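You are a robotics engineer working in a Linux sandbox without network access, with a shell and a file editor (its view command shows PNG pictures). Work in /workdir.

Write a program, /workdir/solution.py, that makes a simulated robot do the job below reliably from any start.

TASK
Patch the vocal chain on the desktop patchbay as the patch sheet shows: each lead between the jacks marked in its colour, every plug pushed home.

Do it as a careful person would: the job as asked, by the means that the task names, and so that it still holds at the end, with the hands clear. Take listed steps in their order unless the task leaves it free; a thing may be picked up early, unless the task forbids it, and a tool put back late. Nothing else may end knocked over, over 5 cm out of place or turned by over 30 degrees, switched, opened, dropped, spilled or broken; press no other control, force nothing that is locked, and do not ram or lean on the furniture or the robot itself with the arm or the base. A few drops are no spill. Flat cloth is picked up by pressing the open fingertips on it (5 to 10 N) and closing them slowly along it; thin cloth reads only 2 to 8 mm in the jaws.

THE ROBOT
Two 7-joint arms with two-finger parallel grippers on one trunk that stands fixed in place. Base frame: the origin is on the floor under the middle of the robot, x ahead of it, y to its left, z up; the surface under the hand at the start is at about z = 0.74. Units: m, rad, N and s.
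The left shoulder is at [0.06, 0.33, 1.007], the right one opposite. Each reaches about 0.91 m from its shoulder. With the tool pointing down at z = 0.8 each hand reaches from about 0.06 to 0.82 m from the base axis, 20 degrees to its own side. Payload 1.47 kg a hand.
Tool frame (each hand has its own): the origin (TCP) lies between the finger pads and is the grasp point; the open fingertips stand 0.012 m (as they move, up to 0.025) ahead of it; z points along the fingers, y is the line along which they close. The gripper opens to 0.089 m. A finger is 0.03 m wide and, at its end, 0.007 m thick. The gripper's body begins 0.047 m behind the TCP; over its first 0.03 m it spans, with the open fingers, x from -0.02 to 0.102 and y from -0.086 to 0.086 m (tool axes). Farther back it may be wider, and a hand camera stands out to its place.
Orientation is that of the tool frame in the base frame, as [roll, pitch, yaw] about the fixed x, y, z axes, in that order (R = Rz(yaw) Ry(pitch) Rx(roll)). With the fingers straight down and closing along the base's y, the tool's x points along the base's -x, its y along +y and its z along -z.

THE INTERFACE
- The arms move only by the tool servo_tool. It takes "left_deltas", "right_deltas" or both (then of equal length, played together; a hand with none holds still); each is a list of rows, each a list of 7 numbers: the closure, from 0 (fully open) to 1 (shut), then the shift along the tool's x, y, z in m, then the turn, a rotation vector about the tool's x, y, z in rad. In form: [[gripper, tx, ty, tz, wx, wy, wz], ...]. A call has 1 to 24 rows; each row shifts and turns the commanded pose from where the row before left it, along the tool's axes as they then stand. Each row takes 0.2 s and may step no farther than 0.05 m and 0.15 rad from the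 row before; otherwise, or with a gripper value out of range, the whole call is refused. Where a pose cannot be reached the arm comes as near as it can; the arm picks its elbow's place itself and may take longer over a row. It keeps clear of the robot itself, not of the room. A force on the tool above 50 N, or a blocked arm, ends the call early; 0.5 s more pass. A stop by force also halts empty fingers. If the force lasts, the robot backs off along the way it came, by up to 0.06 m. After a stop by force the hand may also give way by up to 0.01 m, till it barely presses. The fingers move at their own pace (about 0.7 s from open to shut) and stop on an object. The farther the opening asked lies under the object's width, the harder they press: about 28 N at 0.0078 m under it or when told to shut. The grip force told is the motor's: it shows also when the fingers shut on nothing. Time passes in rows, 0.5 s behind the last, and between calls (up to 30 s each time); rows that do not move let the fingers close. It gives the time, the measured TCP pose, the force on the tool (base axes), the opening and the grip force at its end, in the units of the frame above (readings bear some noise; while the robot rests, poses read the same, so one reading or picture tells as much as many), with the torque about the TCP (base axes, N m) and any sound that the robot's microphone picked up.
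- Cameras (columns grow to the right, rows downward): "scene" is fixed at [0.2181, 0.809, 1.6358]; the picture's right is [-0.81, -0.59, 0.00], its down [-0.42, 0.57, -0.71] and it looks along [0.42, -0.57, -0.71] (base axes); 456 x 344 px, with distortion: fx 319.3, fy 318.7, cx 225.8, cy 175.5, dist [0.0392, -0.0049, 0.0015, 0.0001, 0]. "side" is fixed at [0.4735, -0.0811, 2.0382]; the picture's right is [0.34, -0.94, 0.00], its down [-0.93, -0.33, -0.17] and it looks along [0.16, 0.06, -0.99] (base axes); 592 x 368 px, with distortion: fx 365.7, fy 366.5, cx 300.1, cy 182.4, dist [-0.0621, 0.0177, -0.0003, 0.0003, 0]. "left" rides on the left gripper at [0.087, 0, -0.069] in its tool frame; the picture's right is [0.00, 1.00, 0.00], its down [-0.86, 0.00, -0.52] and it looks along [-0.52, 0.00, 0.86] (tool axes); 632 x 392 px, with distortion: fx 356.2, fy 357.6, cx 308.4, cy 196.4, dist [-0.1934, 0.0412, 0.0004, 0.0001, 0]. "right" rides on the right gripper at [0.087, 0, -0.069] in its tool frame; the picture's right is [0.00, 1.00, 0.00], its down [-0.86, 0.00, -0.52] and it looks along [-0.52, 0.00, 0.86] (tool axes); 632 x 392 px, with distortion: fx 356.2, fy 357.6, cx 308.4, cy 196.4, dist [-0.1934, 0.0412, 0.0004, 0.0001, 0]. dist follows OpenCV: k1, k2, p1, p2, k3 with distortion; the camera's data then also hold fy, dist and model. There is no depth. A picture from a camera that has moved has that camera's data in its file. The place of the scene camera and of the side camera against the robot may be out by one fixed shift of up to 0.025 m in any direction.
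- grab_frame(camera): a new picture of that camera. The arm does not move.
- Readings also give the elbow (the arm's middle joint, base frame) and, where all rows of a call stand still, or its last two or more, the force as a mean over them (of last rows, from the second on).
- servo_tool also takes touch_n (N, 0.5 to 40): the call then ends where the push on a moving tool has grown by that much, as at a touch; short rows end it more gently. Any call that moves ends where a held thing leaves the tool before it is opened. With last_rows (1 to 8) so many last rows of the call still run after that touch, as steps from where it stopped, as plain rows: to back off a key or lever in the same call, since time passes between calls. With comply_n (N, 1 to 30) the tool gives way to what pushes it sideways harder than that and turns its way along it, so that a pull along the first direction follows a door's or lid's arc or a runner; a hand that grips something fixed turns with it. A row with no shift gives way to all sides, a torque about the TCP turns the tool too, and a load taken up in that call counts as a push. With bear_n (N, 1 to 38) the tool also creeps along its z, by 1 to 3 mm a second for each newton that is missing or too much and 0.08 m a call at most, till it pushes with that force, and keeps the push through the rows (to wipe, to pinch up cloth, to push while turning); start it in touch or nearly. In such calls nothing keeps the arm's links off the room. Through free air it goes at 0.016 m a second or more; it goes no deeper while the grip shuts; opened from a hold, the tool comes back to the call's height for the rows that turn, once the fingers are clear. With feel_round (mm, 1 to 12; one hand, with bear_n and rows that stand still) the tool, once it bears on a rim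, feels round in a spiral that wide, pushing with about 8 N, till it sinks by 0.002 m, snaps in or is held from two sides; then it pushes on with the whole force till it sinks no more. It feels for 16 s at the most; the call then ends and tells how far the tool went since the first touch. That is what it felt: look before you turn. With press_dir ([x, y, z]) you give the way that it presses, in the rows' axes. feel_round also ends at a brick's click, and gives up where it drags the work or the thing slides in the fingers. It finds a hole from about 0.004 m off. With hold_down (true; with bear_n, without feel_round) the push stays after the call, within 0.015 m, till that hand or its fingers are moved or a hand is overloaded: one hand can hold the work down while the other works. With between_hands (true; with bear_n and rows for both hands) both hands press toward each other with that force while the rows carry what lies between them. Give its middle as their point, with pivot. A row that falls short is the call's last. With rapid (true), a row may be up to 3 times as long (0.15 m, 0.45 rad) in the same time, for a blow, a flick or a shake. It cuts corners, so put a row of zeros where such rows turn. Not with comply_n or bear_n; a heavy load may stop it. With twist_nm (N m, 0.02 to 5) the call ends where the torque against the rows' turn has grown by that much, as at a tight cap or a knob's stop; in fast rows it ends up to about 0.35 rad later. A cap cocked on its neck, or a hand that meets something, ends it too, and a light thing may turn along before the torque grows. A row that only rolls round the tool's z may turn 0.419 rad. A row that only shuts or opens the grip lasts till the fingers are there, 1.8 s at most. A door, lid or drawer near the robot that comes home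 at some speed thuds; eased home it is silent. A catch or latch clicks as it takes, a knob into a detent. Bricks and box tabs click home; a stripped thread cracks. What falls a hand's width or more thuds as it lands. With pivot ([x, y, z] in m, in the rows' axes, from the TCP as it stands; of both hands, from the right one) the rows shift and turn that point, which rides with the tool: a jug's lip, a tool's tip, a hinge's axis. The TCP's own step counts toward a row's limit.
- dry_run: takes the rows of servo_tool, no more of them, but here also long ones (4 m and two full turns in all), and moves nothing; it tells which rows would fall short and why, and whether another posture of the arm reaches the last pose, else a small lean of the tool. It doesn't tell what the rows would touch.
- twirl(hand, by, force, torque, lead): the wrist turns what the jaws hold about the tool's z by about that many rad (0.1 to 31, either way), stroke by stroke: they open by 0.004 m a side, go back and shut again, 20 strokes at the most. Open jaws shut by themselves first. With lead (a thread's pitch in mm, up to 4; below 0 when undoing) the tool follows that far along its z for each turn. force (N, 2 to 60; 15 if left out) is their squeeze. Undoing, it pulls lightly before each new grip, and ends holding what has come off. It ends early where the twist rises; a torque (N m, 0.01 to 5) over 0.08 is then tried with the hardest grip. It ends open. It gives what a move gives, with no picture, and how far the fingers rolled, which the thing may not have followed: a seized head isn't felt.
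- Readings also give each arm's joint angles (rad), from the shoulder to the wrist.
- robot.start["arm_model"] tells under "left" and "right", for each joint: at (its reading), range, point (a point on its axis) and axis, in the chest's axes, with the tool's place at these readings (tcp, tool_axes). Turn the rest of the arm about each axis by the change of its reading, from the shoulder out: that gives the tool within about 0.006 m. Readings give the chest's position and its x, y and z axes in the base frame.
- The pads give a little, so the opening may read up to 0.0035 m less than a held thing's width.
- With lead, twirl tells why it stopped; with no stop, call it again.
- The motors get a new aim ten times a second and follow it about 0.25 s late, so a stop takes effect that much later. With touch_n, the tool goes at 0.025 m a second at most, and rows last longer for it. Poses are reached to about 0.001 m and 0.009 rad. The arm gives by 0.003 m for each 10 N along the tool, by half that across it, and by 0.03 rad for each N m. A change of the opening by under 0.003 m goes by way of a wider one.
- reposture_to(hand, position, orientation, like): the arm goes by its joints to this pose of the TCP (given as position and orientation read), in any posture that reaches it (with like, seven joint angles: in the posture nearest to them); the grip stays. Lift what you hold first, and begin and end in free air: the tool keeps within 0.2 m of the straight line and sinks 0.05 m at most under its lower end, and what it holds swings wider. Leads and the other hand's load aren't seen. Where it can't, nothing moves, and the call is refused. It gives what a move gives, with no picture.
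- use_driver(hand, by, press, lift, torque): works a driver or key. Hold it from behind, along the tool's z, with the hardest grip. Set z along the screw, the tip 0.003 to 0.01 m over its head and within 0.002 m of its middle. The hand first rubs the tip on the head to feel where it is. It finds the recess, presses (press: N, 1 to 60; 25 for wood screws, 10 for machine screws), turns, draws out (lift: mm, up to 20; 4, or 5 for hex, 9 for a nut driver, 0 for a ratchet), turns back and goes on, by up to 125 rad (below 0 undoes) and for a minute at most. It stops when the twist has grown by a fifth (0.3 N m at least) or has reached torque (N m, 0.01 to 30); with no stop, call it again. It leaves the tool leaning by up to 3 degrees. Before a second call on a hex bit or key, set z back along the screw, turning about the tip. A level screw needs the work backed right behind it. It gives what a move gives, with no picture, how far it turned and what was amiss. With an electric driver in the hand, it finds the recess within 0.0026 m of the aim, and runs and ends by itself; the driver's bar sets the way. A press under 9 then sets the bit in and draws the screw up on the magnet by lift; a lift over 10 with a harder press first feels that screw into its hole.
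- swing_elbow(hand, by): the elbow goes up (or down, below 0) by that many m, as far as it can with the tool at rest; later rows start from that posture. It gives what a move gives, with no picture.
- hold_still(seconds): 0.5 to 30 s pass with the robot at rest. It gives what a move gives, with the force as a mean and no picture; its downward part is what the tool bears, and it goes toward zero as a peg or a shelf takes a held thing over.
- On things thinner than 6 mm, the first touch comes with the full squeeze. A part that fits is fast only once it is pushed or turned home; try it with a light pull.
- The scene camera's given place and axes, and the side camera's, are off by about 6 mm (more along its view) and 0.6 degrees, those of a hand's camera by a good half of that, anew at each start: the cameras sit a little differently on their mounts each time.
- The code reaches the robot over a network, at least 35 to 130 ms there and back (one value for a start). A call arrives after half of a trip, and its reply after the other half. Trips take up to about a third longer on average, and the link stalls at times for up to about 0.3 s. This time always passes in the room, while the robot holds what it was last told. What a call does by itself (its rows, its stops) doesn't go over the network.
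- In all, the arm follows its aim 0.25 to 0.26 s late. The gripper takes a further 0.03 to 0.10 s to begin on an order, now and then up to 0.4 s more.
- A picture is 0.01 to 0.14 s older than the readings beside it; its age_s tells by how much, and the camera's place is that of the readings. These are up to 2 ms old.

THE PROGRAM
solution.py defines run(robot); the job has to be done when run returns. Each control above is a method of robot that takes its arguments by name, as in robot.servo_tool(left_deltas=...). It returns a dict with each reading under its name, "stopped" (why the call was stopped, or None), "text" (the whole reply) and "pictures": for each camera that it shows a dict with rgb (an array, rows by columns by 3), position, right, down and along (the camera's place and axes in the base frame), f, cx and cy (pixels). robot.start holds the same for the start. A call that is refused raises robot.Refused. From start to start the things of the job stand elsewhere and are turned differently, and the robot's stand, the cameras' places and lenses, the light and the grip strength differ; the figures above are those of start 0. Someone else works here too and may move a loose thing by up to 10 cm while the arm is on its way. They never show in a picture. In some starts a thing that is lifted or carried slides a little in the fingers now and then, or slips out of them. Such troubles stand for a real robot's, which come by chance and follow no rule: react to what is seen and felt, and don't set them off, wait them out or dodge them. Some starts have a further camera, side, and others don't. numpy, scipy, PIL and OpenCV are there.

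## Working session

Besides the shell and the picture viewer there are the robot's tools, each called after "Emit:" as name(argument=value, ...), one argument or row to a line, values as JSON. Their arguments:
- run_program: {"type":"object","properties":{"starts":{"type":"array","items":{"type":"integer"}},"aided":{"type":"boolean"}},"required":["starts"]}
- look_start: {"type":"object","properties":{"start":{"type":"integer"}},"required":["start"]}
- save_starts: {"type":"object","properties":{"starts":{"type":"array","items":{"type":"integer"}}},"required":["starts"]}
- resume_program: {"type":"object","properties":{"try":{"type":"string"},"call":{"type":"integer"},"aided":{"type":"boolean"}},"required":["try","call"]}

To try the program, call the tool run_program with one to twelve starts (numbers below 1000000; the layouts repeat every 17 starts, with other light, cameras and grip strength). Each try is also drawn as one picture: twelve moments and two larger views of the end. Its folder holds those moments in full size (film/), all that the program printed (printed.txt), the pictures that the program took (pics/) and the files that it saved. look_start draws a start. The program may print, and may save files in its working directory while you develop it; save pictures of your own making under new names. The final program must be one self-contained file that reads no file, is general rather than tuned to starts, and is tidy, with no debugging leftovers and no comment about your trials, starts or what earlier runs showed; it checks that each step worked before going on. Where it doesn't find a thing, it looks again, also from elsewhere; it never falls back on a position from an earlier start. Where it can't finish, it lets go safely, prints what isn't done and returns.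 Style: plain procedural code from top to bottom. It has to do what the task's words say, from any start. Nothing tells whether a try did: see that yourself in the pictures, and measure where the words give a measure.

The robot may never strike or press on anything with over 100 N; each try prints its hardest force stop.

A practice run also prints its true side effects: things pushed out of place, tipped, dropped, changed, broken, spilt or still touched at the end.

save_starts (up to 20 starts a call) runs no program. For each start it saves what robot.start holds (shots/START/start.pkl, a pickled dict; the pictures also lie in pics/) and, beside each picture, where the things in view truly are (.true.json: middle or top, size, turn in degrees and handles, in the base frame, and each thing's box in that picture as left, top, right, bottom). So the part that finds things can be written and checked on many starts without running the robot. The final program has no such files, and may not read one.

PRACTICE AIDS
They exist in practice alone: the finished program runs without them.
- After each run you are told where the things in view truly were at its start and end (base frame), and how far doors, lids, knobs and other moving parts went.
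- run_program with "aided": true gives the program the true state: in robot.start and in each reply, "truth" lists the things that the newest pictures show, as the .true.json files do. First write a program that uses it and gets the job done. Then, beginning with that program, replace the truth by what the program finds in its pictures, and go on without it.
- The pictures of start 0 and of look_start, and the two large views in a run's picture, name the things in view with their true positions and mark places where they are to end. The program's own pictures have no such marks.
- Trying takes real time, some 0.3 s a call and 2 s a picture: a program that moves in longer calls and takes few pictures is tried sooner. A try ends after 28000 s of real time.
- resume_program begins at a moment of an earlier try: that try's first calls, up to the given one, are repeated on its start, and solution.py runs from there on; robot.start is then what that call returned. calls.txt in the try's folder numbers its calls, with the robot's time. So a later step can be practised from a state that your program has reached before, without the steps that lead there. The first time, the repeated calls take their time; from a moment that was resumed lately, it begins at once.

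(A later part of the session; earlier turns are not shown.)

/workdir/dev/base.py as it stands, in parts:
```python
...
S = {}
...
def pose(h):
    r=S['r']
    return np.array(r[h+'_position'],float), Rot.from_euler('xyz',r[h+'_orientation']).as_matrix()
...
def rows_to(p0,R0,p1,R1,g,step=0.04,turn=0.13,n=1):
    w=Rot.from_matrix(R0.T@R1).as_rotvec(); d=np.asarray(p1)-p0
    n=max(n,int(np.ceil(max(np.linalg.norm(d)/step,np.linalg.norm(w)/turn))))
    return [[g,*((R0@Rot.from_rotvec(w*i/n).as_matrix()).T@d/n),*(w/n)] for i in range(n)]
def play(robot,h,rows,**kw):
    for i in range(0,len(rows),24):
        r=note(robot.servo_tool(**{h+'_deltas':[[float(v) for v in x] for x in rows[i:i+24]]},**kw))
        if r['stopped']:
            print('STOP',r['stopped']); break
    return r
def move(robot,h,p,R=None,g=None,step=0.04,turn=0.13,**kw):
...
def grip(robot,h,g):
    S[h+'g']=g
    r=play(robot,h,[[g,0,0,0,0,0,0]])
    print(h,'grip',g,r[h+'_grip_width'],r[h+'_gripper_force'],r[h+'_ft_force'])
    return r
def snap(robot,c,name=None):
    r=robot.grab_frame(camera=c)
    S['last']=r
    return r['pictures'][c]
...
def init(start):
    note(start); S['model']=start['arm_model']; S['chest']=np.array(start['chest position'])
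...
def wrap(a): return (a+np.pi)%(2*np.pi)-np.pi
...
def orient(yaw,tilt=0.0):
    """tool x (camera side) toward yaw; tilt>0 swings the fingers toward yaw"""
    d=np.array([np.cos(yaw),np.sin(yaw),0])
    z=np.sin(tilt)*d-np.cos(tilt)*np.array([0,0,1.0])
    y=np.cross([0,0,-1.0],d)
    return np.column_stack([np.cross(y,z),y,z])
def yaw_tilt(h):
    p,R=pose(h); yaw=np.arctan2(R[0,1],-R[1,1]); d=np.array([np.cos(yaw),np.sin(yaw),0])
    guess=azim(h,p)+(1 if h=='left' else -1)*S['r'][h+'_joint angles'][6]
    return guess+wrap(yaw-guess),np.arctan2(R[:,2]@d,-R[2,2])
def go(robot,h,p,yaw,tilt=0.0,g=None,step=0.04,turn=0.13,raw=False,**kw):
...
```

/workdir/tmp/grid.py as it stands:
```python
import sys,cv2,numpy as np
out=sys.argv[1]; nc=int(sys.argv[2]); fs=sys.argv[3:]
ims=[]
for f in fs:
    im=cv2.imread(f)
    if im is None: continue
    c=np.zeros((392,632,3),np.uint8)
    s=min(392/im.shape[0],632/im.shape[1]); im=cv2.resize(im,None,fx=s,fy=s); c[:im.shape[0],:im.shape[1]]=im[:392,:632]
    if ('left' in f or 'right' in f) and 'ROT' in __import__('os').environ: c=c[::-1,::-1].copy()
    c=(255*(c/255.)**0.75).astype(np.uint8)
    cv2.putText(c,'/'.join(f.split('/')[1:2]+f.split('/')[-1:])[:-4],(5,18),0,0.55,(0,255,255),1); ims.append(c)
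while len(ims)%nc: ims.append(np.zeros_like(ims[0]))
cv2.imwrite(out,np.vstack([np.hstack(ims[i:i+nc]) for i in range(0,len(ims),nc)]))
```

Emit:
run_program(
  starts=[3],
  aided=true,
)

```text
start 3: the program ran to its end; ended at 61 s after 52 calls; force stops 0; side effects: none; picture: runs/005_start3/film.png
truly, at the start (base frame, m): green patch lead middle [0.713, 0.526, 0.747]; green patch plug middle [0.608, 0.593, 0.751], turned -113.0 degrees; green patch plug middle [0.592, 0.556, 0.751], turned -114.0 degrees; red patch lead middle [0.68, 0.45, 0.747]; red patch plug middle [0.575, 0.518, 0.751], turned -113.0 degrees; red patch plug middle [0.559, 0.48, 0.751], turned -114.0 degrees; purple patch lead middle [0.777, -0.477, 0.747]; purple patch plug middle [0.659, -0.438, 0.751], turned -99.0 degrees; purple patch plug middle [0.652, -0.478, 0.751], turned -99.0 degrees; yellow patch lead middle [0.764, -0.558, 0.747]; yellow patch plug middle [0.646, -0.519, 0.751], turned -99.0 degrees; yellow patch plug middle [0.64, -0.559, 0.751], turned -99.0 degrees; desktop patchbay middle [0.546, 0.002, 0.767], turned -101.0 degrees
truly, at the end (base frame, m): green patch lead middle [0.713, 0.525, 0.747]; green patch plug middle [0.608, 0.593, 0.751], turned -113.0 degrees; green patch plug middle [0.592, 0.556, 0.751], turned -115.0 degrees; red patch lead middle [0.684, 0.131, 0.813]; red patch plug middle [0.688, 0.281, 0.748], turned 168.0 degrees; red patch plug middle [0.598, 0.109, 0.803], turned -90.0 degrees; purple patch lead middle [0.777, -0.477, 0.747]; purple patch plug middle [0.659, -0.438, 0.751], turned -99.0 degrees; purple patch plug middle [0.652, -0.478, 0.751], turned -99.0 degrees; yellow patch lead middle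 [0.764, -0.558, 0.747]; yellow patch plug middle [0.646, -0.519, 0.751], turned -99.0 degrees; yellow patch plug middle [0.64, -0.559, 0.751], turned -99.0 degrees; desktop patchbay middle [0.546, 0.002, 0.767], turned -101.0 degrees; patch sheet middle [0.823, -0.075, 0.873], turned -82.0 degrees; beige lead tray middle [0.734, -0.512, 0.744], turned -99.0 degrees
.0141 q [2.356, -1.082, -1.709, 2.149, -1.778, 1.098, -1.642]

left t 49.3 at [0.5794 0.1093 0.8232] err [-0.3 -0.7 -0.6] rot 0.002 F [-0.8, -3.7, 10.6] w 0.0141 q [2.368, -1.089, -1.726, 2.145, -1.789, 1.096, -1.639]

left t 50.1 at [0.5794 0.1093 0.8232] err [-0.3 -0.7  2.4] rot 0.002 F [-4.1, -2.9, 13.9] w 0.0141 q [2.368, -1.089, -1.726, 2.145, -1.789, 1.096, -1.639]

left t 50.9 at [0.5794 0.1093 0.8231] err [-0.3 -0.7  5.3] rot 0.001 F [-5.0, -1.7, 25.0] w 0.0141 q [2.368, -1.087, -1.728, 2.147, -1.792, 1.094, -1.637]

[(array([0.688, 0.281, 0.748]), np.float64(1.361356816555577), 82), (array([0.598, 0.109, 0.803]), np.float64(-3.141592653589793), 1)] [0.59837348 0.10897205 0.794     ]
t: 57.3
left_position: [0.5795, 0.1089, 0.8232]
left_orientation: [3.136, 0.517, 3.135]
left_ft_force: [0.7, -0.6, 0.3]
left_mean force: [-1.03, -1.91, 10.08]
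left_wrist_torque: [-0.11, 0.04, -0.01]
left_grip_width: 0.0141
left_gripper_force: 24.5
left_joint angles: [2.374, -1.075, -1.731, 2.142, -1.775, 1.087, -1.644]
left_elbow: [0.2821, 0.4733, 1.1412]
right_position: [0.5003, -0.1607, 0.8699]
right_orientation: [-0.014, -1.398, -1.559]
right_ft_force: [-0.1, -0.1, -0.2]
right_mean force: [-0.02, 0.01, -0.08]
right_wrist_torque: [0.0, 0.0, 0.04]
right_grip_width: 0.0887
right_gripper_force: 0.0
right_joint angles: [0.389, 0.866, -0.651, 2.075, 1.728, 2.21, -2.784]
right_elbow: [0.302, -0.2639, 1.1646]
left joints allow a turn about the tool's z of: [1.396, -4.887]
the left tool went since the first touch: [0.0002, -0.0004, 0.0001]
chest position: [0.0001, 0.0, 1.007]
chest axes: [[1.0, 0.0, 0.0], [0.0, 1.0, 0.0], [0.0, 0.0, 1.0]]
stopped in row 3 (left hand): it sank and bears again, or is held from two sides; the commanded pose is now the measured one
[-0.00015624 -0.00106797 -0.02764964]
[(array([0.688, 0.281, 0.748]), np.float64(1.361356816555577), 82), (array([0.598, 0.109, 0.803]), np.float64(-3.141592653589793), 1)] [0.59837348 0.10897205 0.794     ]
left grip 0.65 0.0308 0.0 [-0.2, 0.4, 0.3]
left t 59.4 at [0.5552 0.1079 0.8666] err [ 0.4 -0.9  0. ] rot 0.003 F [0.0, -0.1, -0.4] w 0.0308 q [2.292, -1.002, -1.602, 2.213, -1.665, 1.122, -1.656]
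left t 61.0 at [0.5406 0.1088 1.0122] err [ 0.6  0.  -0.4] rot 0.005 F [0.6, 0.3, -0.6] w 0.0308 q [2.175, -0.925, -1.241, 2.11, -1.358, 1.326, -1.848]
[(array([0.688, 0.281, 0.748]), np.float64(1.361356816555577), 82), (array([0.598, 0.109, 0.803]), np.float64(-3.141592653589793), 1)] [0.59837348 0.10897205 0.794     ]
```

```bash
cd /workdir; cut -c1-200 runs/005_start3/printed.txt | head -50; P=runs/005_start3/pics; python3 tmp/grid.py tmp/g.png 3 $(ls $P/*.png | grep -v 000_ | sed -n '3,8p;10,11p;12,13p;16,18p')
```

```text
right t 4.4 at [ 0.5002 -0.1605  0.8706] err [ 0.2 -0.5  0.6] rot 0.005 F [1.1, 0.7, -0.3] w 0.0887 q [0.394, 0.864, -0.656, 2.079, 1.73, 2.211, -2.782]
left t 9.1 at [0.5673 0.4769 0.9013] err [0.1 0.6 0.3] rot 0.006 F [0.3, -0.7, 0.1] w 0.0247 q [0.183, 0.293, -0.508, 1.908, 0.175, 0.984, -0.82]
left t 11.3 at [0.5678 0.4764 0.7711] err [0.6 0.1 0.6] rot 0.004 F [-0.4, 0.0, 0.0] w 0.0247 q [0.141, 0.529, -0.442, 1.997, 0.342, 0.686, -0.932]
left grip 1 0.0141 24.9 [-0.6, -0.4, 1.6]
left t 14.1 at [0.5681 0.4762 0.8408] err [ 0.9 -0.1 -0.2] rot 0.007 F [-0.3, 0.7, -0.5] w 0.0141 q [0.175, 0.391, -0.492, 1.967, 0.244, 0.841, -0.874]
left t 17.9 at [0.3808 0.1696 0.8413] err [ 0.8 -0.4  1.3] rot 0.005 F [0.2, 0.2, 0.0] w 0.0141 q [0.674, -0.159, -0.215, 2.613, -0.052, 0.686, 2.077]
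left t 19.1 at [0.3806 0.169  0.7668] err [ 0.6 -1.  -0.7] rot 0.004 F [-2.1, 1.5, 5.7] w 0.0141 q [0.675, 0.073, -0.204, 2.651, 0.04, 0.421, 2.009]
left grip 0.6 0.0358 0.0 [0.1, -0.9, -0.1]
left t 21.4 at [0.3796 0.1713 0.9211] err [-0.4  1.3  1.1] rot 0.004 F [0.2, -0.1, -0.1] w 0.0358 q [0.724, -0.335, -0.253, 2.508, -0.099, 0.962, 2.11]
[(array([0.544, 0.503, 0.751]), np.float64(1.3264502315156905), 89), (array([0.372, 0.164, 0.747]), np.float64(-2.1642082724729685), 90)]
left t 29.0 at [0.3833 0.1798 0.8849] err [ 0.  -0.9 -1.1] rot 0.007 F [-0.2, 0.0, -0.5] w 0.0317 q [1.73, -1.56, -1.593, 2.267, -0.539, 1.326, -1.456]
left t 30.2 at [0.3833 0.1812 0.7868] err [0.  0.5 0.8] rot 0.004 F [-0.2, -0.5, -0.3] w 0.0317 q [1.756, -1.62, -1.817, 2.231, -0.688, 1.251, -1.578]
STOP stopped in row 1 (left hand): the force on the tool changed by as much as was asked; the commanded pose now lies on the row's line, as far along as the tool got
left t 32.1 at [0.3831 0.1814 0.7653] err [-0.2  0.7  4.3] rot 0.003 F [0.6, 0.0, 0.5] w 0.0317 q [1.772, -1.634, -1.861, 2.21, -0.716, 1.239, -1.607]
touch [-0.00016809  0.00069437 -0.00069038]
left t 32.9 at [0.383  0.1814 0.7664] err [-0.1  0.  -0.4] rot 0.013 F [0.4, -0.3, 0.0] w 0.0317 q [1.775, -1.623, -1.857, 2.215, -0.717, 1.237, -1.597]
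left grip 1 0.0141 24.9 [0.1, 0.3, 0.3]
tip in tool [ 0.01221521 -0.00099592  0.05859185]
left t 35.5 at [0.3825 0.183  0.8667] err [-0.5  1.5  0.4] rot 0.006 F [0.6, -0.3, -0.6] w 0.0141 q [1.723, -1.557, -1.637, 2.271, -0.557, 1.312, -1.492]
left t 40.0 at [0.5793 0.1088 0.911 ] err [-0.4 -1.2  0.2] rot 0.002 F [0.4, -0.4, -0.2] w 0.0141 q [2.293, -1.004, -1.529, 2.117, -1.588, 1.175, -1.754]
[(array([0.688, 0.281, 0.748]), np.float64(1.239183768915974), 82), (array([0.599, 0.109, 0.891]), np.float64(-3.141592653589793), 1)] [0.59837348 0.10897205 0.794     ]
left t 41.2 at [0.5808 0.1093 0.8566] err [ 1.1 -0.7 -0.2] rot 0.002 F [-0.1, -0.5, -2.0] w 0.0141 q [2.335, -1.063, -1.648, 2.142, -1.717, 1.127, -1.684]
[(array([0.688, 0.281, 0.748]), np.float64(1.3962634015954636), 82), (array([0.6  , 0.11 , 0.836]), np.float64(-3.141592653589793), 1)] [0.59837348 0.10897205 0.794     ]
left t 42.1 at [0.5792 0.1103 0.851 ] err [-0.5  0.3  0.2] rot 0.002 F [0.1, 0.6, -0.8] w 0.0141 q [2.335, -1.066, -1.658, 2.149, -1.73, 1.122, -1.676]

left t 42.9 at [0.5797 0.1095 0.8477] err [ 0.  -0.5 -0.1] rot 0.004 F [0.0, -0.5, 0.3] w 0.0141 q [2.34, -1.07, -1.667, 2.147, -1.737, 1.119, -1.67]

left t 43.6 at [0.5794 0.109  0.8454] err [-0.3 -1.   0.6] rot 0.004 F [1.2, -4.1, 0.8] w 0.0141 q [2.347, -1.066, -1.674, 2.147, -1.745, 1.121, -1.656]

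left t 44.4 at [0.5795 0.1096 0.8428] err [-0.2 -0.4  1. ] rot 0.002 F [0.6, -3.7, 1.4] w 0.0141 q [2.346, -1.072, -1.679, 2.147, -1.749, 1.115, -1.662]

left t 45.2 at [0.5796 0.1095 0.8396] err [-0.1 -0.5  0.8] rot 0.002 F [0.3, -3.5, 2.4] w 0.0141 q [2.349, -1.073, -1.686, 2.149, -1.758, 1.11, -1.656]

left t 46.0 at [0.5796 0.1094 0.8365] err [-0.1 -0.6  0.7] rot 0.004 F [0.4, -3.3, 3.3] w 0.0141 q [2.351, -1.077, -1.695, 2.15, -1.766, 1.107, -1.649]

left t 46.7 at [0.5795 0.1094 0.8331] err [-0.2 -0.6  0.3] rot 0.004 F [-0.8, -2.7, 4.5] w 0.0141 q [2.354, -1.08, -1.702, 2.149, -1.773, 1.103, -1.648]

left t 47.5 at [0.5796 0.1094 0.8319] err [-0.1 -0.6  2.1] rot 0.003 F [-1.5, -2.6, 7.4] w 0.0141 q [2.36, -1.079, -1.705, 2.147, -1.773, 1.107, -1.646]

left t 48.3 at [0.5799 0.1096 0.8306] err [ 0.2 -0.4  3.8] rot 0.005 F [-3.4, -2.9, 13.7] w 0.0141 q [2.356, -1.082, -1.709, 2.149, -1.778, 1.098, -1.642]

left t 49.3 at [0.5794 0.1093 0.8232] err [-0.3 -0.7 -0.6] rot 0.002 F [-0.8, -3.7, 10.6] w 0.0141 q [2.368, -1.089, -1.726, 2.145, -1.789, 1.096, -1.639]

left t 50.1 at [0.5794 0.1093 0.8232] err [-0.3 -0.7  2.4] rot 0.002 F [-4.1, -2.9, 13.9] w 0.0141 q [2.368, -1.089, -1.726, 2.145, -1.789, 1.096, -1.639]

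left t 50.9 at [0.5794 0.1093 0.8231] err [-0.3 -0.7  5.3] rot 0.001 F [-5.0, -1.7, 25.0] w 0.0141 q [2.368, -1.087, -1.728, 2.147, -1.792, 1.094, -1.637]

[(array([0.688, 0.281, 0.748]), np.float64(1.361356816555577), 82), (array([0.598, 0.109, 0.803]), np.float64(-3.141592653589793), 1)] [0.59837348 0.10897205 0.794     ]
t: 57.3
left_position: [0.5795, 0.1089, 0.8232]
```

View /workdir/tmp/g.png

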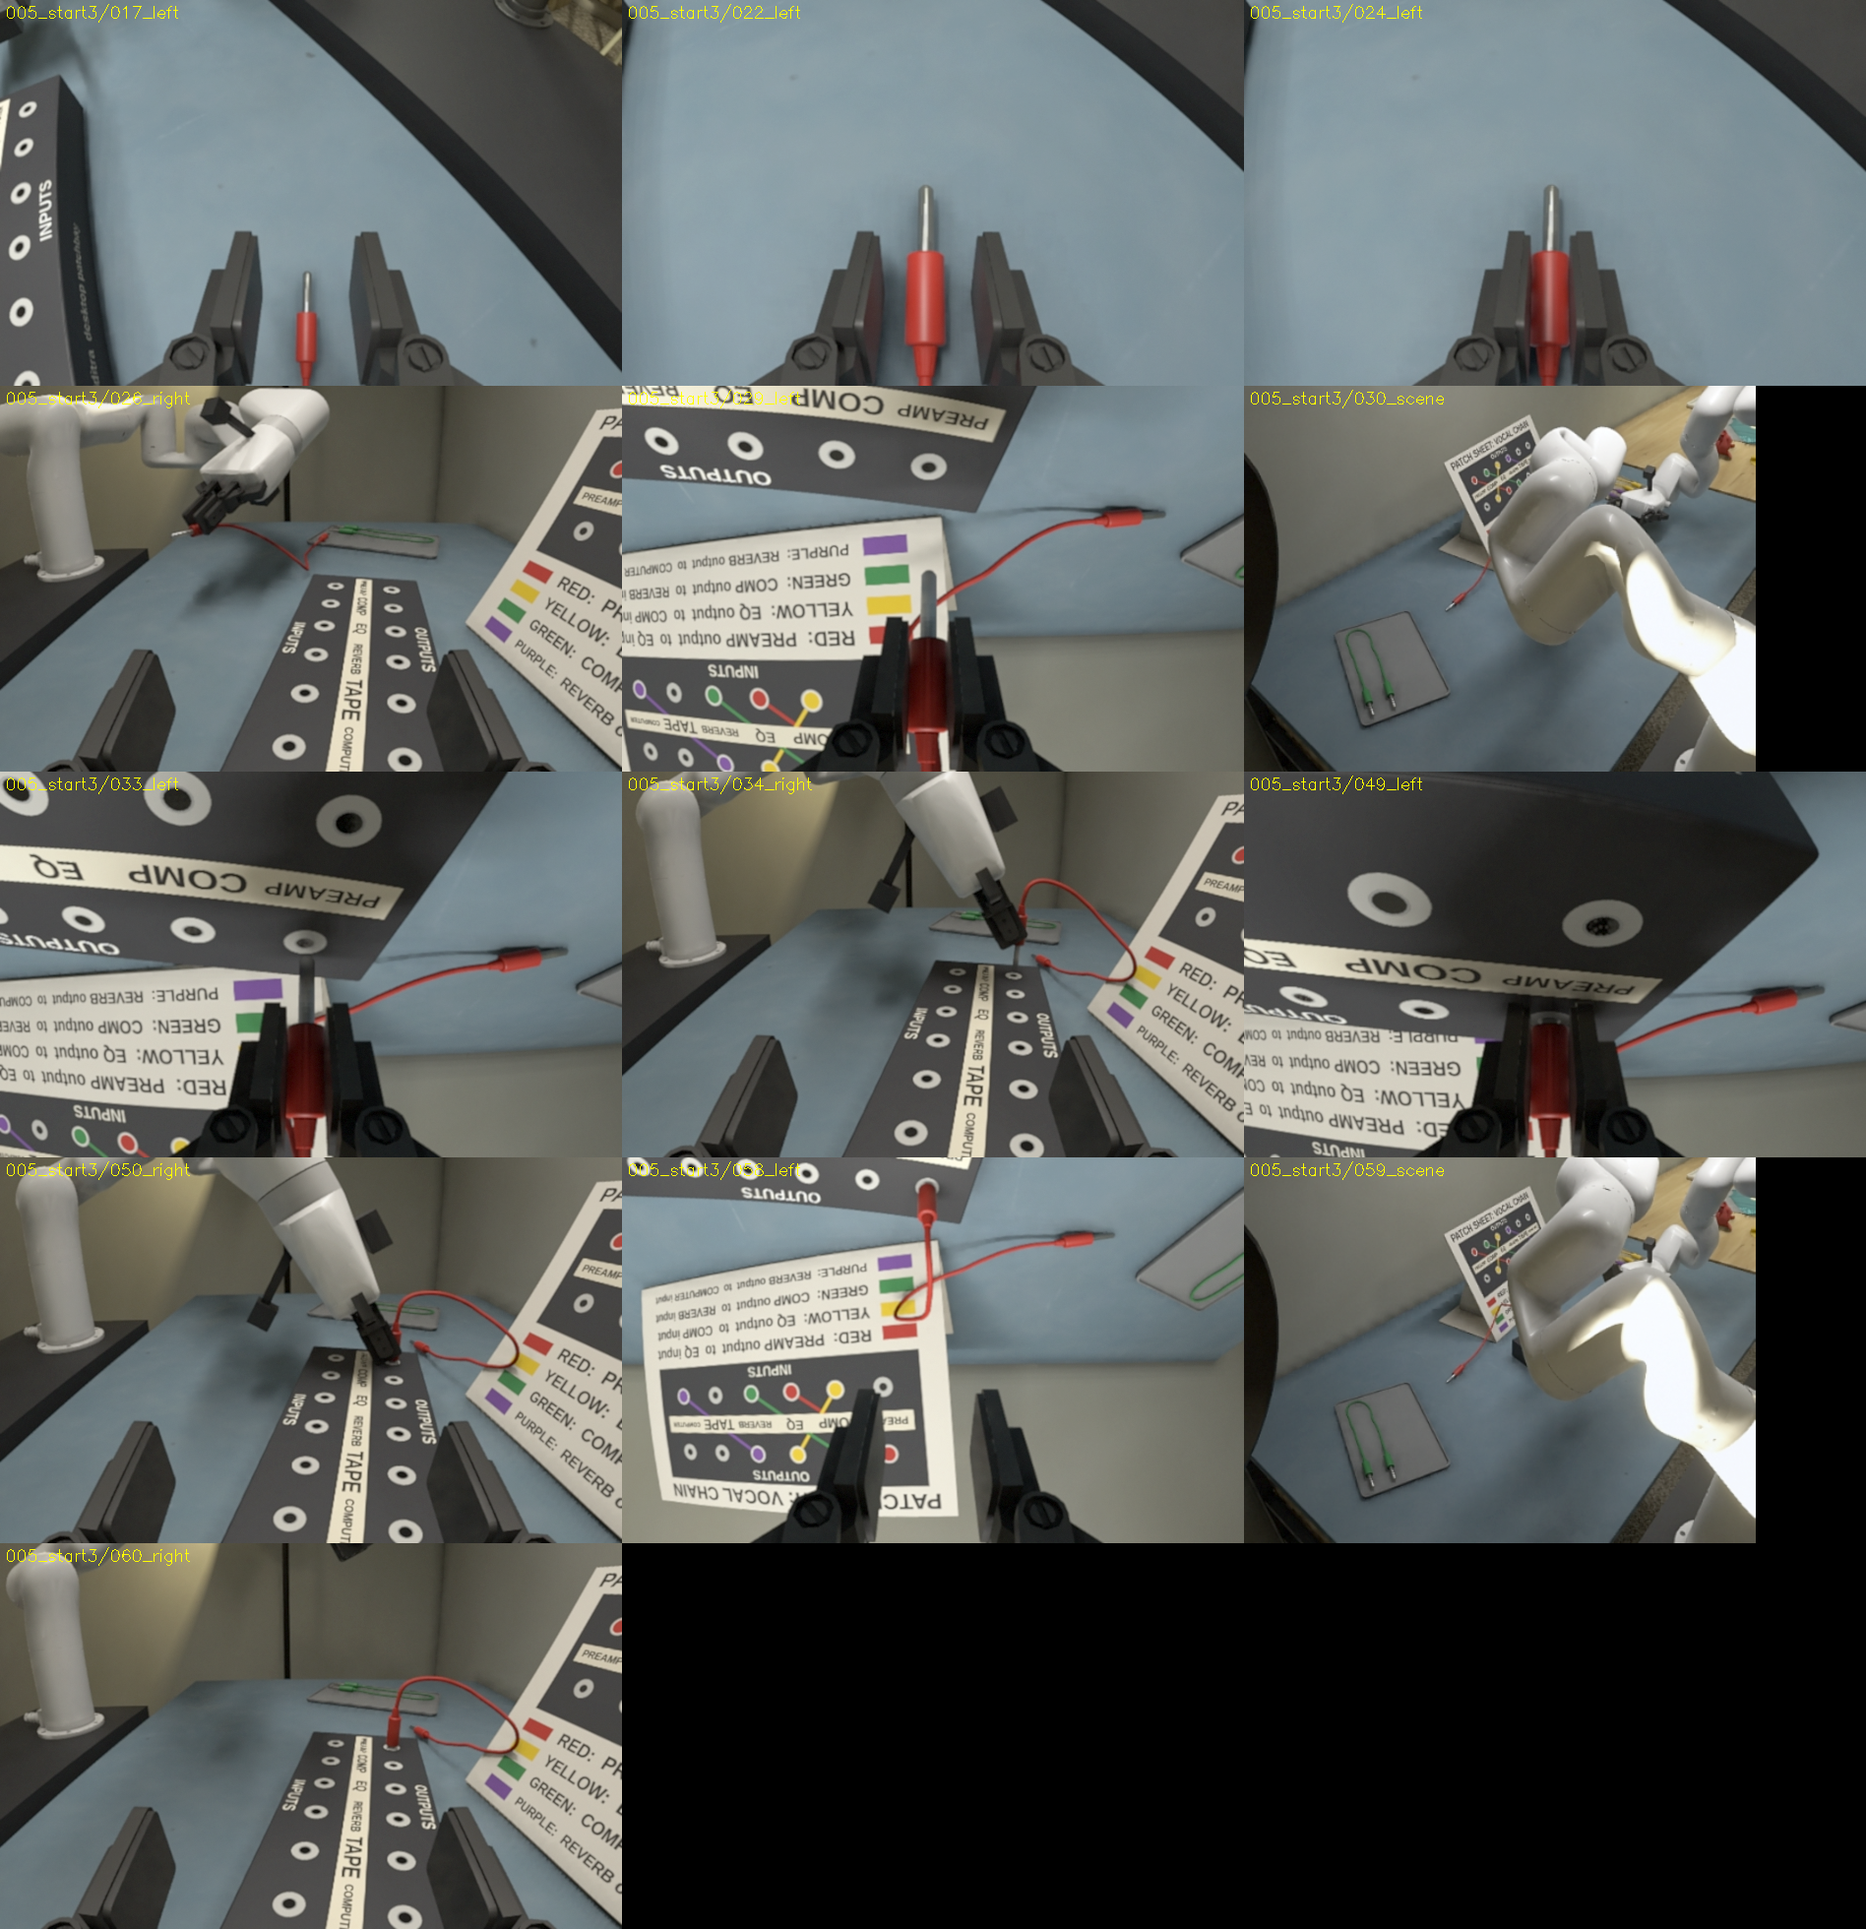

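```bash
cd /workdir; cat > dev/exp4.py <<'E'
D=np.radians
UP=np.array([0,0,1.0])
def dirv(a): return np.array([np.cos(a),np.sin(a),0])
def truth(name):
    return [(np.array(t['centre']),D(t['yaw']-90),t['tilt']) for t in S['last']['truth'] if t['name']==name]
def show(col):
    print('   TRUTH',col,[(list(map(float,c)),round(np.degrees(wrap(a))),t) for c,a,t in truth(col+' patch plug')])
def other(h): return 'right' if h=='left' else 'left'
def sg(h): return 1 if h=='left' else -1
def park(robot,h):
    p,_=pose(h); y,t=yaw_tilt(h)
    if p[2]<0.95: go(robot,h,[p[0],p[1],0.97],y,t,raw=True)
    go(robot,h,[0.42,0.42*sg(h),1.0],-sg(h)*np.pi/2,D(75),g=0)
def views(robot,h,col):
    snap(robot,other(h)); show(col)
def fetch(robot,h,col,c,a,to,a2):
    g=c-0.009*dirv(a)
    go(robot,h,g+0.2*UP,a+np.pi,g=0.72)
    go(robot,h,g+0.0195*UP,a+np.pi)
    grip(robot,h,1)
    go(robot,h,g+0.09*UP,a+np.pi)
    go(robot,h,np.r_[to[0],(to[1]+g[1])/2,0.84],a2+np.pi,step=0.025)
    go(robot,h,np.r_[to,0.80],a2+np.pi,step=0.025)
    go(robot,h,np.r_[to,0.7675],a2+np.pi,step=0.025)
    grip(robot,h,0.6)
    go(robot,h,np.r_[to,0.92],a2+np.pi)
TH=D(60)
CORNER=np.array([-0.015,0,0.025])
def nearest(col,p):
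    return sorted(truth(col+' patch plug'),key=lambda t:np.linalg.norm(t[0]-p))[0]
def take(robot,h,col,c,a,to=None,a2=None):
    g=c-0.009*dirv(a); g[2]=0.7665
    go(robot,h,g+0.14*UP,a,g=0.65); snap(robot,h); show(col)
    c,a,_=nearest(col,c); g=c-0.009*dirv(a); g[2]=0.7665
    go(robot,h,g+0.03*UP,a); snap(robot,h); show(col)
    c,a,_=nearest(col,c); g=c-0.009*dirv(a); g[2]=0.7665
    go(robot,h,g,a)
    if to is not None:
        grip(robot,h,1)
        go(robot,h,g+0.03*UP,a)
        go(robot,h,np.r_[to,0.79],a2,step=0.025)
        g=np.r_[to,0.7665]; a=a2
        go(robot,h,g,a); views(robot,h,col)
    grip(robot,h,0.80)
    snap(robot,h); show(col)
    w=g-0.0035*dirv(a); w[2]=0.7415
    p0,R0=pose(h); rows=[]
    for k in range(1,11):
        R=orient(a,TH*k/10); p=w-0.0115*dirv(a)*(1-k/10)-R@CORNER
        rows+=rows_to(p0,R0,p,R,0.80); p0,R0=p,R
    r=play(robot,h,rows); print(r[h+'_ft_force'],pose(h)[0]-p)
    snap(robot,h); views(robot,h,col)
    c,a1,_=nearest(col,p)
    w=c-0.0125*dirv(a1); w[2]=0.7412
    go(robot,h,w-orient(a,TH)@CORNER,a,TH)
    grip(robot,h,1)
    snap(robot,h); show(col)
    p,R=pose(h); c,a1,t=nearest(col,p)
    ax=dirv(a)*np.sin(D(t))-UP*np.cos(D(t))
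    tip=R.T@(c+0.036*ax-p); tip[1]=0; print('tip',tip,t)
    go(robot,h,p+0.1*UP,a,TH)
    return tip,TH-D(t)
def insert(robot,h,col,tip,tilt,jack,yaw):
    R=orient(yaw,tilt); p=jack-R@tip
    q,_=pose(h)
    pre=p+0.035*UP+0.09*dirv(yaw)
    go(robot,h,pre,yaw,tilt,step=0.025,turn=0.1); snap(robot,h); views(robot,h,col)
    go(robot,h,p+0.015*UP,yaw,tilt,step=0.02); snap(robot,h); views(robot,h,col)
    q,_=pose(h); c,_,_=nearest(col,q); d=jack-c; d[2]=0; print('off',d); 
    p=np.r_[q[:2],p[2]]+d
    go(robot,h,p+0.004*UP,yaw,tilt)
    r=move(robot,h,p-0.012*UP,R,touch_n=8)
    r=move(robot,h,p-0.034*UP,R,touch_n=25); print(r['text'].split('\n')[-3:]); print('depth',pose(h)[0]-p)
    snap(robot,h); views(robot,h,col)
    grip(robot,h,0.72)
    q,R=pose(h)
    move(robot,h,q+0.04*dirv(yaw)+0.03*UP,R)
    move(robot,h,q+0.14*dirv(yaw)+0.08*UP,R)
    snap(robot,h); views(robot,h,col); snap(robot,'scene')
def loose(col): return [t for t in truth(col+' patch plug') if t[2]>20]
def run(robot):
    init(robot.start); S['last']=robot.start
    bc,ba,_=truth('desktop patchbay')[0]; u=dirv(ba+np.pi/2); v=np.cross(UP,u); front=ba
    jack=lambda row,col: bc+0.027*UP+(col-3.5)*0.046*u+(0.031 if row=='O' else -0.031)*v
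    park(robot,'left'); park(robot,'right')
    for col,o,i,yo,yi in PLAN:
        snap(robot,'side')
        h='left' if col in('red','green') else 'right'; s=sg(h)
        c,a,_=sorted(loose(col),key=lambda t:abs(t[0][1]))[0]
        to=(jack('O',o)-0.22*v-s*0.05*u*-1)[:2]
        fetch(robot,h,col,c,a,to,-s*np.pi/2)
        snap(robot,h); show(col)
        c,a,_=nearest(col,np.r_[to,0.75])
        tip,tilt=take(robot,h,col,c,a)
        insert(robot,h,col,tip,tilt,jack('O',o),front+D(yo))
        park(robot,h); snap(robot,'side'); show(col)
        c,a,_=loose(col)[0]
        h='left' if wrap(a-front)>0 else 'right'
        if abs(c[1])>0.25: h='left' if c[1]>0 else 'right'
        s=sg(h)
        to=(jack('O',o)-0.2*v+s*0.06*u)[:2]
        tip,tilt=take(robot,h,col,c,a,to,front+s*np.pi/2)
        insert(robot,h,col,tip,tilt,jack('I',i),front+D(yi))
        park(robot,h); snap(robot,'side'); show(col)
PLAN=[('purple',4,6,0,0),('yellow',3,2,0,0),('green',2,4,-15,0),('red',1,3,0,0)]
E
cat dev/base.py dev/exp4.py > solution.py
```

```text
(no output)
```

Emit:
run_program(
  starts=[3],
  aided=true,
)

```text
start 3: the program ran to its end; ended at 388 s after 343 calls; force stops 2, the hardest at 50 N; side effects: none; picture: runs/006_start3/film.png
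truly, at the start (base frame, m): green patch lead middle [0.713, 0.526, 0.747]; green patch plug middle [0.608, 0.593, 0.751], turned -113.0 degrees; green patch plug middle [0.592, 0.556, 0.751], turned -114.0 degrees; red patch lead middle [0.68, 0.45, 0.747]; red patch plug middle [0.575, 0.518, 0.751], turned -113.0 degrees; red patch plug middle [0.559, 0.48, 0.751], turned -114.0 degrees; purple patch lead middle [0.777, -0.477, 0.747]; purple patch plug middle [0.659, -0.438, 0.751], turned -99.0 degrees; purple patch plug middle [0.652, -0.478, 0.751], turned -99.0 degrees; yellow patch lead middle [0.764, -0.558, 0.747]; yellow patch plug middle [0.646, -0.519, 0.751], turned -99.0 degrees; yellow patch plug middle [0.64, -0.559, 0.751], turned -99.0 degrees; desktop patchbay middle [0.546, 0.002, 0.767], turned -101.0 degrees
truly, at the end (base frame, m): green patch lead middle [0.655, 0.114, 0.803]; green patch plug middle [0.54, 0.211, 0.747], turned -121.0 degrees; green patch plug middle [0.604, 0.061, 0.807], turned -122.0 degrees; red patch lead middle [0.471, 0.062, 0.779]; red patch plug middle [0.433, 0.054, 0.747], turned -149.0 degrees; red patch plug middle [0.428, 0.206, 0.751], turned -168.0 degrees; purple patch lead middle [0.476, 0.014, 0.804]; purple patch plug middle [0.579, -0.028, 0.803], turned -103.0 degrees; purple patch plug middle [0.315, 0.025, 0.748], turned 127.0 degrees; yellow patch lead middle [0.568, 0.072, 0.812]; yellow patch plug middle [0.592, 0.016, 0.803], turned -99.0 degrees; yellow patch plug middle [0.523, 0.031, 0.801], turned -134.0 degrees; grey lead tray middle [0.374, 0.228, 0.744], turned -161.0 degrees; beige lead tray middle [0.734, -0.512, 0.744], turned -99.0 degrees
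396, 0.098, 0.766], -112, 111), ([0.401, 0.302, 0.751], 92, 90)]
tip [0.0327053  0.         0.03902636] 111
left t 365.4 at [0.396  0.1136 0.8517] err [ -3.5  -0.3 -17. ] rot 0.051 F [0.4, 0.0, -1.0] w 0.0134 q [1.421, 0.565, -1.393, 2.454, 1.461, 1.618, -2.62]
left t 371.7 at [0.423  0.0489 0.8791] err [ 1.  -0.6  0.1] rot 0.004 F [-0.1, 0.4, -0.3] w 0.0134 q [2.276, 0.457, -1.216, 2.733, 0.822, -0.414, -2.983]
   TRUTH red [([0.431, 0.047, 0.865], -162, 1), ([0.426, 0.218, 0.754], -162, 78)]
left t 373.4 at [0.5108 0.033  0.8579] err [ 0.4  0.6 -1.1] rot 0.005 F [-0.2, 0.2, -1.2] w 0.0134 q [1.737, 0.576, -0.986, 2.529, 0.305, -0.431, -2.655]
   TRUTH red [([0.519, 0.032, 0.844], -162, 1), ([0.444, 0.203, 0.752], 136, 82)]
off [ 0.00095816 -0.0015075   0.        ]
left t 374.4 at [0.5114 0.0312 0.8481] err [-0.4 -0.3  0.1] rot 0.006 F [0.4, 0.4, 0.0] w 0.0134 q [1.712, 0.613, -0.955, 2.517, 0.311, -0.443, -2.627]
STOP stopped in row 1 (left hand): the force on the tool changed by as much as was asked; the commanded pose now lies on the row's line, as far along as the tool got
left t 375.6 at [0.511  0.0311 0.8438] err [-0.8 -0.4 11.8] rot 0.004 F [-0.2, 0.5, 1.9] w 0.0134 q [1.7, 0.621, -0.941, 2.517, 0.304, -0.45, -2.615]
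left t 377.5 at [0.5167 0.0302 0.8214] err [ 4.9 -1.3 11.4] rot 0.025 F [2.0, 0.5, 18.4] w 0.0134 q [1.616, 0.709, -0.86, 2.489, 0.286, -0.531, -2.545]
['chest position: [-0.0003, 0.0001, 1.0072]', 'chest axes: [[1.0, 0.0, 0.0003], [0.0, 1.0, 0.0], [-0.0003, 0.0, 1.0]]', 'stops so far: 2, the hardest at 50 N']
depth [ 0.00494184 -0.0012925  -0.02257688]
   TRUTH red [([0.528, 0.028, 0.829], -163, 13), ([0.444, 0.203, 0.752], 126, 82)]
left grip 0.72 0.0244 0.1 [-0.1, -0.3, 0.5]
left t 380.1 at [0.4727 0.0387 0.8399] err [ -4.6   0.9 -11.7] rot 0.026 F [0.9, -1.0, -0.2] w 0.0244 q [1.847, 0.6, -0.991, 2.628, 0.368, -0.487, -2.611]
left t 381.3 at [0.3792 0.0571 0.9036] err [0.  0.2 2. ] rot 0.004 F [0.1, -0.1, 0.1] w 0.0244 q [2.787, 0.665, -1.597, 2.864, 0.77, -0.209, -2.768]
   TRUTH red [([0.433, 0.053, 0.747], 122, 90), ([0.427, 0.206, 0.751], 101, 90)]
left t 382.5 at [0.379  0.0567 0.969 ] err [-0.2 -0.4 -1. ] rot 0.001 F [-0.5, 0.2, -0.3] w 0.0244 q [3.005, 0.871, -1.922, 2.824, 0.738, 0.105, -2.85]
left t 387.4 at [0.4207 0.4192 1.0014] err [ 0.7 -0.8  1.4] rot 0.005 F [-0.4, 0.1, 1.0] w 0.0891 q [1.885, -0.298, -2.615, 1.99, 0.757, 1.862, -2.423]
   TRUTH red [([0.433, 0.054, 0.747], 121, 90), ([0.428, 0.206, 0.751], 102, 90)]
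```

```bash
cd /workdir; ls runs; grep -nE "TRUTH|STOP|tip|off|depth" runs/006_start3/printed.txt | cut -c1-150 | head -120
```

```text
002_start3
003_start3
004_start3
005_start3
006_start3
12:   TRUTH purple [([0.361, 0.076, 0.747], 94, 90), ([0.413, -0.302, 0.747], -87, 90)]
14:   TRUTH purple [([0.361, 0.076, 0.747], 94, 90), ([0.413, -0.302, 0.747], -87, 90)]
16:   TRUTH purple [([0.361, 0.076, 0.747], 94, 90), ([0.413, -0.302, 0.747], -87, 90)]
19:   TRUTH purple [([0.361, 0.076, 0.747], 94, 90), ([0.413, -0.302, 0.747], -87, 90)]
21:   TRUTH purple [([0.361, 0.076, 0.747], 94, 90), ([0.413, -0.302, 0.747], -87, 90)]
24:   TRUTH purple [([0.36, 0.076, 0.747], 94, 90), ([0.413, -0.302, 0.747], -87, 90)]
25:tip [0.01422352 0.         0.06426578] 90
28:   TRUTH purple [([0.484, -0.01, 0.865], 174, 0), ([0.422, -0.234, 0.748], 65, 82)]
30:   TRUTH purple [([0.573, -0.026, 0.846], 175, 1), ([0.418, -0.217, 0.75], 61, 77)]
31:off [-0.00095816 -0.0004925   0.        ]
36:depth [ 0.00035816 -0.0001075  -0.02756756]
37:   TRUTH purple [([0.572, -0.026, 0.803], 175, 1), ([0.418, -0.216, 0.75], 67, 77)]
41:   TRUTH purple [([0.572, -0.027, 0.803], 175, 1), ([0.418, -0.216, 0.75], 67, 77)]
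44:   TRUTH purple [([0.572, -0.027, 0.803], 175, 1), ([0.418, -0.216, 0.75], 67, 77)]
46:   TRUTH purple [([0.572, -0.027, 0.803], 175, 1), ([0.418, -0.216, 0.75], 67, 77)]
48:   TRUTH purple [([0.572, -0.027, 0.803], 175, 1), ([0.418, -0.216, 0.75], 67, 77)]
54:   TRUTH purple [([0.572, -0.027, 0.803], 175, 1), ([0.389, 0.081, 0.75], 72, 79)]
56:   TRUTH purple [([0.572, -0.027, 0.803], 175, 1), ([0.389, 0.079, 0.75], 59, 78)]
58:   TRUTH purple [([0.572, -0.027, 0.803], 175, 1), ([0.386, 0.07, 0.763], 44, 52)]
61:   TRUTH purple [([0.572, -0.027, 0.803], 175, 1), ([0.378, 0.064, 0.762], 58, 55)]
62:tip [0.00099122 0.         0.05284484] 55
65:   TRUTH purple [([0.572, -0.027, 0.803], 175, 0), ([0.405, -0.088, 0.867], -179, 110)]
67:   TRUTH purple [([0.572, -0.027, 0.803], 175, 0), ([0.493, -0.104, 0.845], -179, 110)]
68:off [ 0.00062652 -0.00097205  0.        ]
73:depth [ 2.57347716e-03 -2.79527602e-05 -2.62573617e-02]
74:   TRUTH purple [([0.572, -0.027, 0.803], 175, 0), ([0.496, -0.105, 0.805], 174, 100)]
78:   TRUTH purple [([0.572, -0.027, 0.803], 175, 0), ([0.498, -0.107, 0.801], 166, 90)]
81:   TRUTH purple [([0.572, -0.027, 0.803], 175, 0), ([0.498, -0.107, 0.801], 166, 90)]
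91:   TRUTH yellow [([0.373, 0.118, 0.747], 92, 90), ([0.4, -0.255, 0.747], -95, 90)]
93:   TRUTH yellow [([0.373, 0.118, 0.747], 92, 90), ([0.4, -0.255, 0.747], -95, 90)]
95:   TRUTH yellow [([0.373, 0.118, 0.747], 92, 90), ([0.4, -0.255, 0.747], -95, 90)]
98:   TRUTH yellow [([0.373, 0.118, 0.747], 92, 90), ([0.4, -0.255, 0.747], -95, 90)]
100:   TRUTH yellow [([0.373, 0.118, 0.747], 92, 90), ([0.4, -0.255, 0.747], -95, 90)]
103:   TRUTH yellow [([0.373, 0.118, 0.747], 92, 90), ([0.4, -0.255, 0.747], -95, 90)]
104:tip [0.01467861 0.         0.06337781] 90
107:   TRUTH yellow [([0.492, 0.036, 0.865], 175, 1), ([0.42, -0.189, 0.748], 61, 82)]
109:   TRUTH yellow [([0.58, 0.018, 0.844], 176, 1), ([0.425, -0.181, 0.748], 67, 82)]
110:off [0.00081905 0.00066235 0.        ]
112:STOP stopped in row 1 (right hand): the force on the tool changed by as much as was asked; the commanded pose now lies on the row's line, as far a
116:depth [ 1.80950419e-04  3.76536374e-05 -2.70260995e-02]
117:   TRUTH yellow [([0.581, 0.019, 0.803], 176, 1), ([0.427, -0.182, 0.748], 68, 82)]
121:   TRUTH yellow [([0.581, 0.019, 0.803], 176, 1), ([0.427, -0.182, 0.748], 68, 82)]
124:   TRUTH yellow [([0.581, 0.019, 0.803], 176, 1), ([0.427, -0.182, 0.748], 68, 82)]
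126:   TRUTH yellow [([0.581, 0.019, 0.803], 176, 1), ([0.427, -0.182, 0.748], 68, 82)]
128:   TRUTH yellow [([0.581, 0.019, 0.803], 176, 1), ([0.427, -0.182, 0.748], 68, 82)]
134:   TRUTH yellow [([0.581, 0.019, 0.803], 176, 1), ([0.399, 0.124, 0.749], 79, 82)]
136:   TRUTH yellow [([0.581, 0.019, 0.803], 176, 1), ([0.397, 0.123, 0.748], 64, 81)]
138:   TRUTH yellow [([0.581, 0.019, 0.803], 176, 1), ([0.396, 0.117, 0.763], 57, 55)]
141:   TRUTH yellow [([0.581, 0.019, 0.803], 176, 1), ([0.39, 0.112, 0.761], 72, 59)]
142:tip [0.00410683 0.         0.05517706] 59
145:   TRUTH yellow [([0.581, 0.019, 0.803], 176, 1), ([0.442, 0.093, 0.865], 175, 118)]
147:   TRUTH yellow [([0.581, 0.019, 0.803], 176, 0), ([0.528, 0.075, 0.845], 175, 118)]
148:off [0.00073538 0.00064735 0.        ]
153:depth [ 0.00366462  0.00015265 -0.02549698]
154:   TRUTH yellow [([0.581, 0.019, 0.803], 176, 0), ([0.533, 0.076, 0.804], 170, 97)]
158:   TRUTH yellow [([0.581, 0.019, 0.803], 176, 0), ([0.531, 0.071, 0.801], 164, 90)]
161:   TRUTH yellow [([0.581, 0.019, 0.803], 176, 0), ([0.531, 0.071, 0.801], 164, 90)]
171:   TRUTH green [([0.482, 0.417, 0.747], 79, 90), ([0.357, 0.052, 0.747], -118, 90)]
173:   TRUTH green [([0.482, 0.417, 0.747], 79, 90), ([0.357, 0.052, 0.747], -118, 90)]
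175:   TRUTH green [([0.482, 0.417, 0.747], 79, 90), ([0.357, 0.052, 0.747], -118, 90)]
178:   TRUTH green [([0.482, 0.417, 0.747], 79, 90), ([0.357, 0.052, 0.747], -118, 90)]
180:   TRUTH green [([0.482, 0.417, 0.747], 79, 90), ([0.357, 0.052, 0.747], -118, 90)]
183:   TRUTH green [([0.482, 0.417, 0.747], 79, 90), ([0.357, 0.052, 0.747], -118, 90)]
184:tip [0.01533687 0.         0.06372205] 90
187:   TRUTH green [([0.507, 0.268, 0.748], 107, 82), ([0.511, 0.104, 0.864], 153, 1)]
189:   TRUTH green [([0.544, 0.221, 0.748], 121, 82), ([0.589, 0.064, 0.844], 153, 1)]
190:off [ 0.00059626 -0.0001828   0.        ]
195:depth [ 0.00080374 -0.0007172  -0.02665335]
196:   TRUTH green [([0.544, 0.22, 0.748], 128, 82), ([0.59, 0.063, 0.807], 153, 1)]
200:   TRUTH green [([0.544, 0.22, 0.748], 128, 82), ([0.59, 0.064, 0.807], 153, 1)]
203:   TRUTH green [([0.544, 0.22, 0.748], 128, 82), ([0.59, 0.064, 0.807], 153, 1)]
205:   TRUTH green [([0.544, 0.22, 0.748], 128, 82), ([0.59, 0.064, 0.807], 153, 1)]
207:   TRUTH green [([0.544, 0.22, 0.748], 128, 82), ([0.59, 0.064, 0.807], 153, 1)]
213:   TRUTH green [([0.544, 0.22, 0.748], 128, 82), ([0.59, 0.064, 0.807], 153, 1)]
215:   TRUTH green [([0.544, 0.22, 0.748], 128, 82), ([0.59, 0.064, 0.807], 153, 1)]
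217:   TRUTH green [([0.544, 0.22, 0.748], 128, 82), ([0.59, 0.064, 0.807], 153, 1)]
218:STOP stopped in row 4 (right hand): the force on the tool passed its limit at 50 N (the readings are from after the stop); the commanded pose is n
221:   TRUTH green [([0.544, 0.22, 0.748], 127, 82), ([0.604, 0.061, 0.807], 148, 0)]
222:tip [0.02506319 0.         0.09078048] 82
225:   TRUTH green [([0.544, 0.22, 0.748], 127, 82), ([0.604, 0.061, 0.807], 148, 0)]
227:   TRUTH green [([0.544, 0.22, 0.748], 127, 82), ([0.604, 0.061, 0.807], 148, 0)]
228:off [-0.09281905 -0.07566235  0.        ]
233:depth [ 0.00051905 -0.00023765 -0.03385903]
234:   TRUTH green [([0.544, 0.22, 0.748], 127, 82), ([0.604, 0.061, 0.807], 148, 0)]
238:   TRUTH green [([0.544, 0.22, 0.748], 127, 82), ([0.604, 0.061, 0.807], 148, 0)]
241:   TRUTH green [([0.544, 0.22, 0.748], 127, 82), ([0.604, 0.061, 0.807], 148, 0)]
243:STOP stopped in row 5 (left hand): the force on the tool passed its limit at 50 N (the readings are from after the stop); the commanded pose is no
252:   TRUTH red [([0.532, 0.485, 0.752], 169, 92), ([0.542, 0.467, 0.751], 158, 90)]
254:   TRUTH red [([0.532, 0.485, 0.752], 169, 92), ([0.542, 0.467, 0.751], 158, 90)]
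256:   TRUTH red [([0.532, 0.485, 0.752], 169, 92), ([0.542, 0.467, 0.751], 158, 90)]
259:   TRUTH red [([0.536, 0.489, 0.752], 167, 91), ([0.542, 0.466, 0.751], 159, 90)]
260:STOP stopped in row 5 (left hand): the held thing left the tool; the commanded pose is now the measured one
262:   TRUTH red [([0.538, 0.492, 0.752], 167, 91), ([0.543, 0.472, 0.751], 162, 90)]
265:   TRUTH red [([0.541, 0.512, 0.752], 164, 91), ([0.543, 0.495, 0.752], 149, 93)]
266:tip [0.02250682 0.         0.064703  ] 93
268:STOP stopped in row 21 (left hand): the held thing left the tool; the commanded pose is now the measured one
270:   TRUTH red [([0.688, 0.361, 0.754], 60, 88), ([0.675, 0.371, 0.754], 54, 87)]
272:   TRUTH red [([0.688, 0.361, 0.754], 60, 88), ([0.675, 0.371, 0.754], 54, 87)]
273:off [-0.08962652 -0.25202795  0.        ]
278:depth [ 0.00072652 -0.00037205 -0.0344226 ]
279:   TRUTH red [([0.688, 0.361, 0.754], 60, 88), ([0.675, 0.371, 0.754], 54, 87)]
283:   TRUTH red [([0.688, 0.361, 0.754], 60, 88), ([0.675, 0.371, 0.754], 54, 87)]
286:   TRUTH red [([0.688, 0.361, 0.754], 60, 88), ([0.675, 0.371, 0.754], 54, 87)]
288:   TRUTH red [([0.688, 0.361, 0.754], 60, 88), ([0.675, 0.371, 0.754], 54, 87)]
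290:   TRUTH red [([0.688, 0.361, 0.754], 60, 88), ([0.675, 0.371, 0.754], 54, 87)]
296:   TRUTH red [([0.392, 0.078, 0.756], -102, 92), ([0.401, 0.303, 0.751], 92, 90)]
298:   TRUTH red [([0.394, 0.079, 0.757], -103, 97), ([0.401, 0.303, 0.751], 92, 90)]
300:   TRUTH red [([0.396, 0.098, 0.766], -113, 110), ([0.401, 0.302, 0.751], 92, 90)]
303:   TRUTH red [([0.396, 0.098, 0.766], -112, 111), ([0.401, 0.302, 0.751], 92, 90)]
304:tip [0.0327053  0.         0.03902636] 111
307:   TRUTH red [([0.431, 0.047, 0.865], -162, 1), ([0.426, 0.218, 0.754], -162, 78)]
309:   TRUTH red [([0.519, 0.032, 0.844], -162, 1), ([0.444, 0.203, 0.752], 136, 82)]
310:off [ 0.00095816 -0.0015075   0.        ]
312:STOP stopped in row 1 (left hand): the force on the tool changed by as much as was asked; the commanded pose now lies on the row's line, as far al
316:depth [ 0.00494184 -0.0012925  -0.02257688]
317:   TRUTH red [([0.528, 0.028, 0.829], -163, 13), ([0.444, 0.203, 0.752], 126, 82)]
321:   TRUTH red [([0.433, 0.053, 0.747], 122, 90), ([0.427, 0.206, 0.751], 101, 90)]
324:   TRUTH red [([0.433, 0.054, 0.747], 121, 90), ([0.428, 0.206, 0.751], 102, 90)]
```

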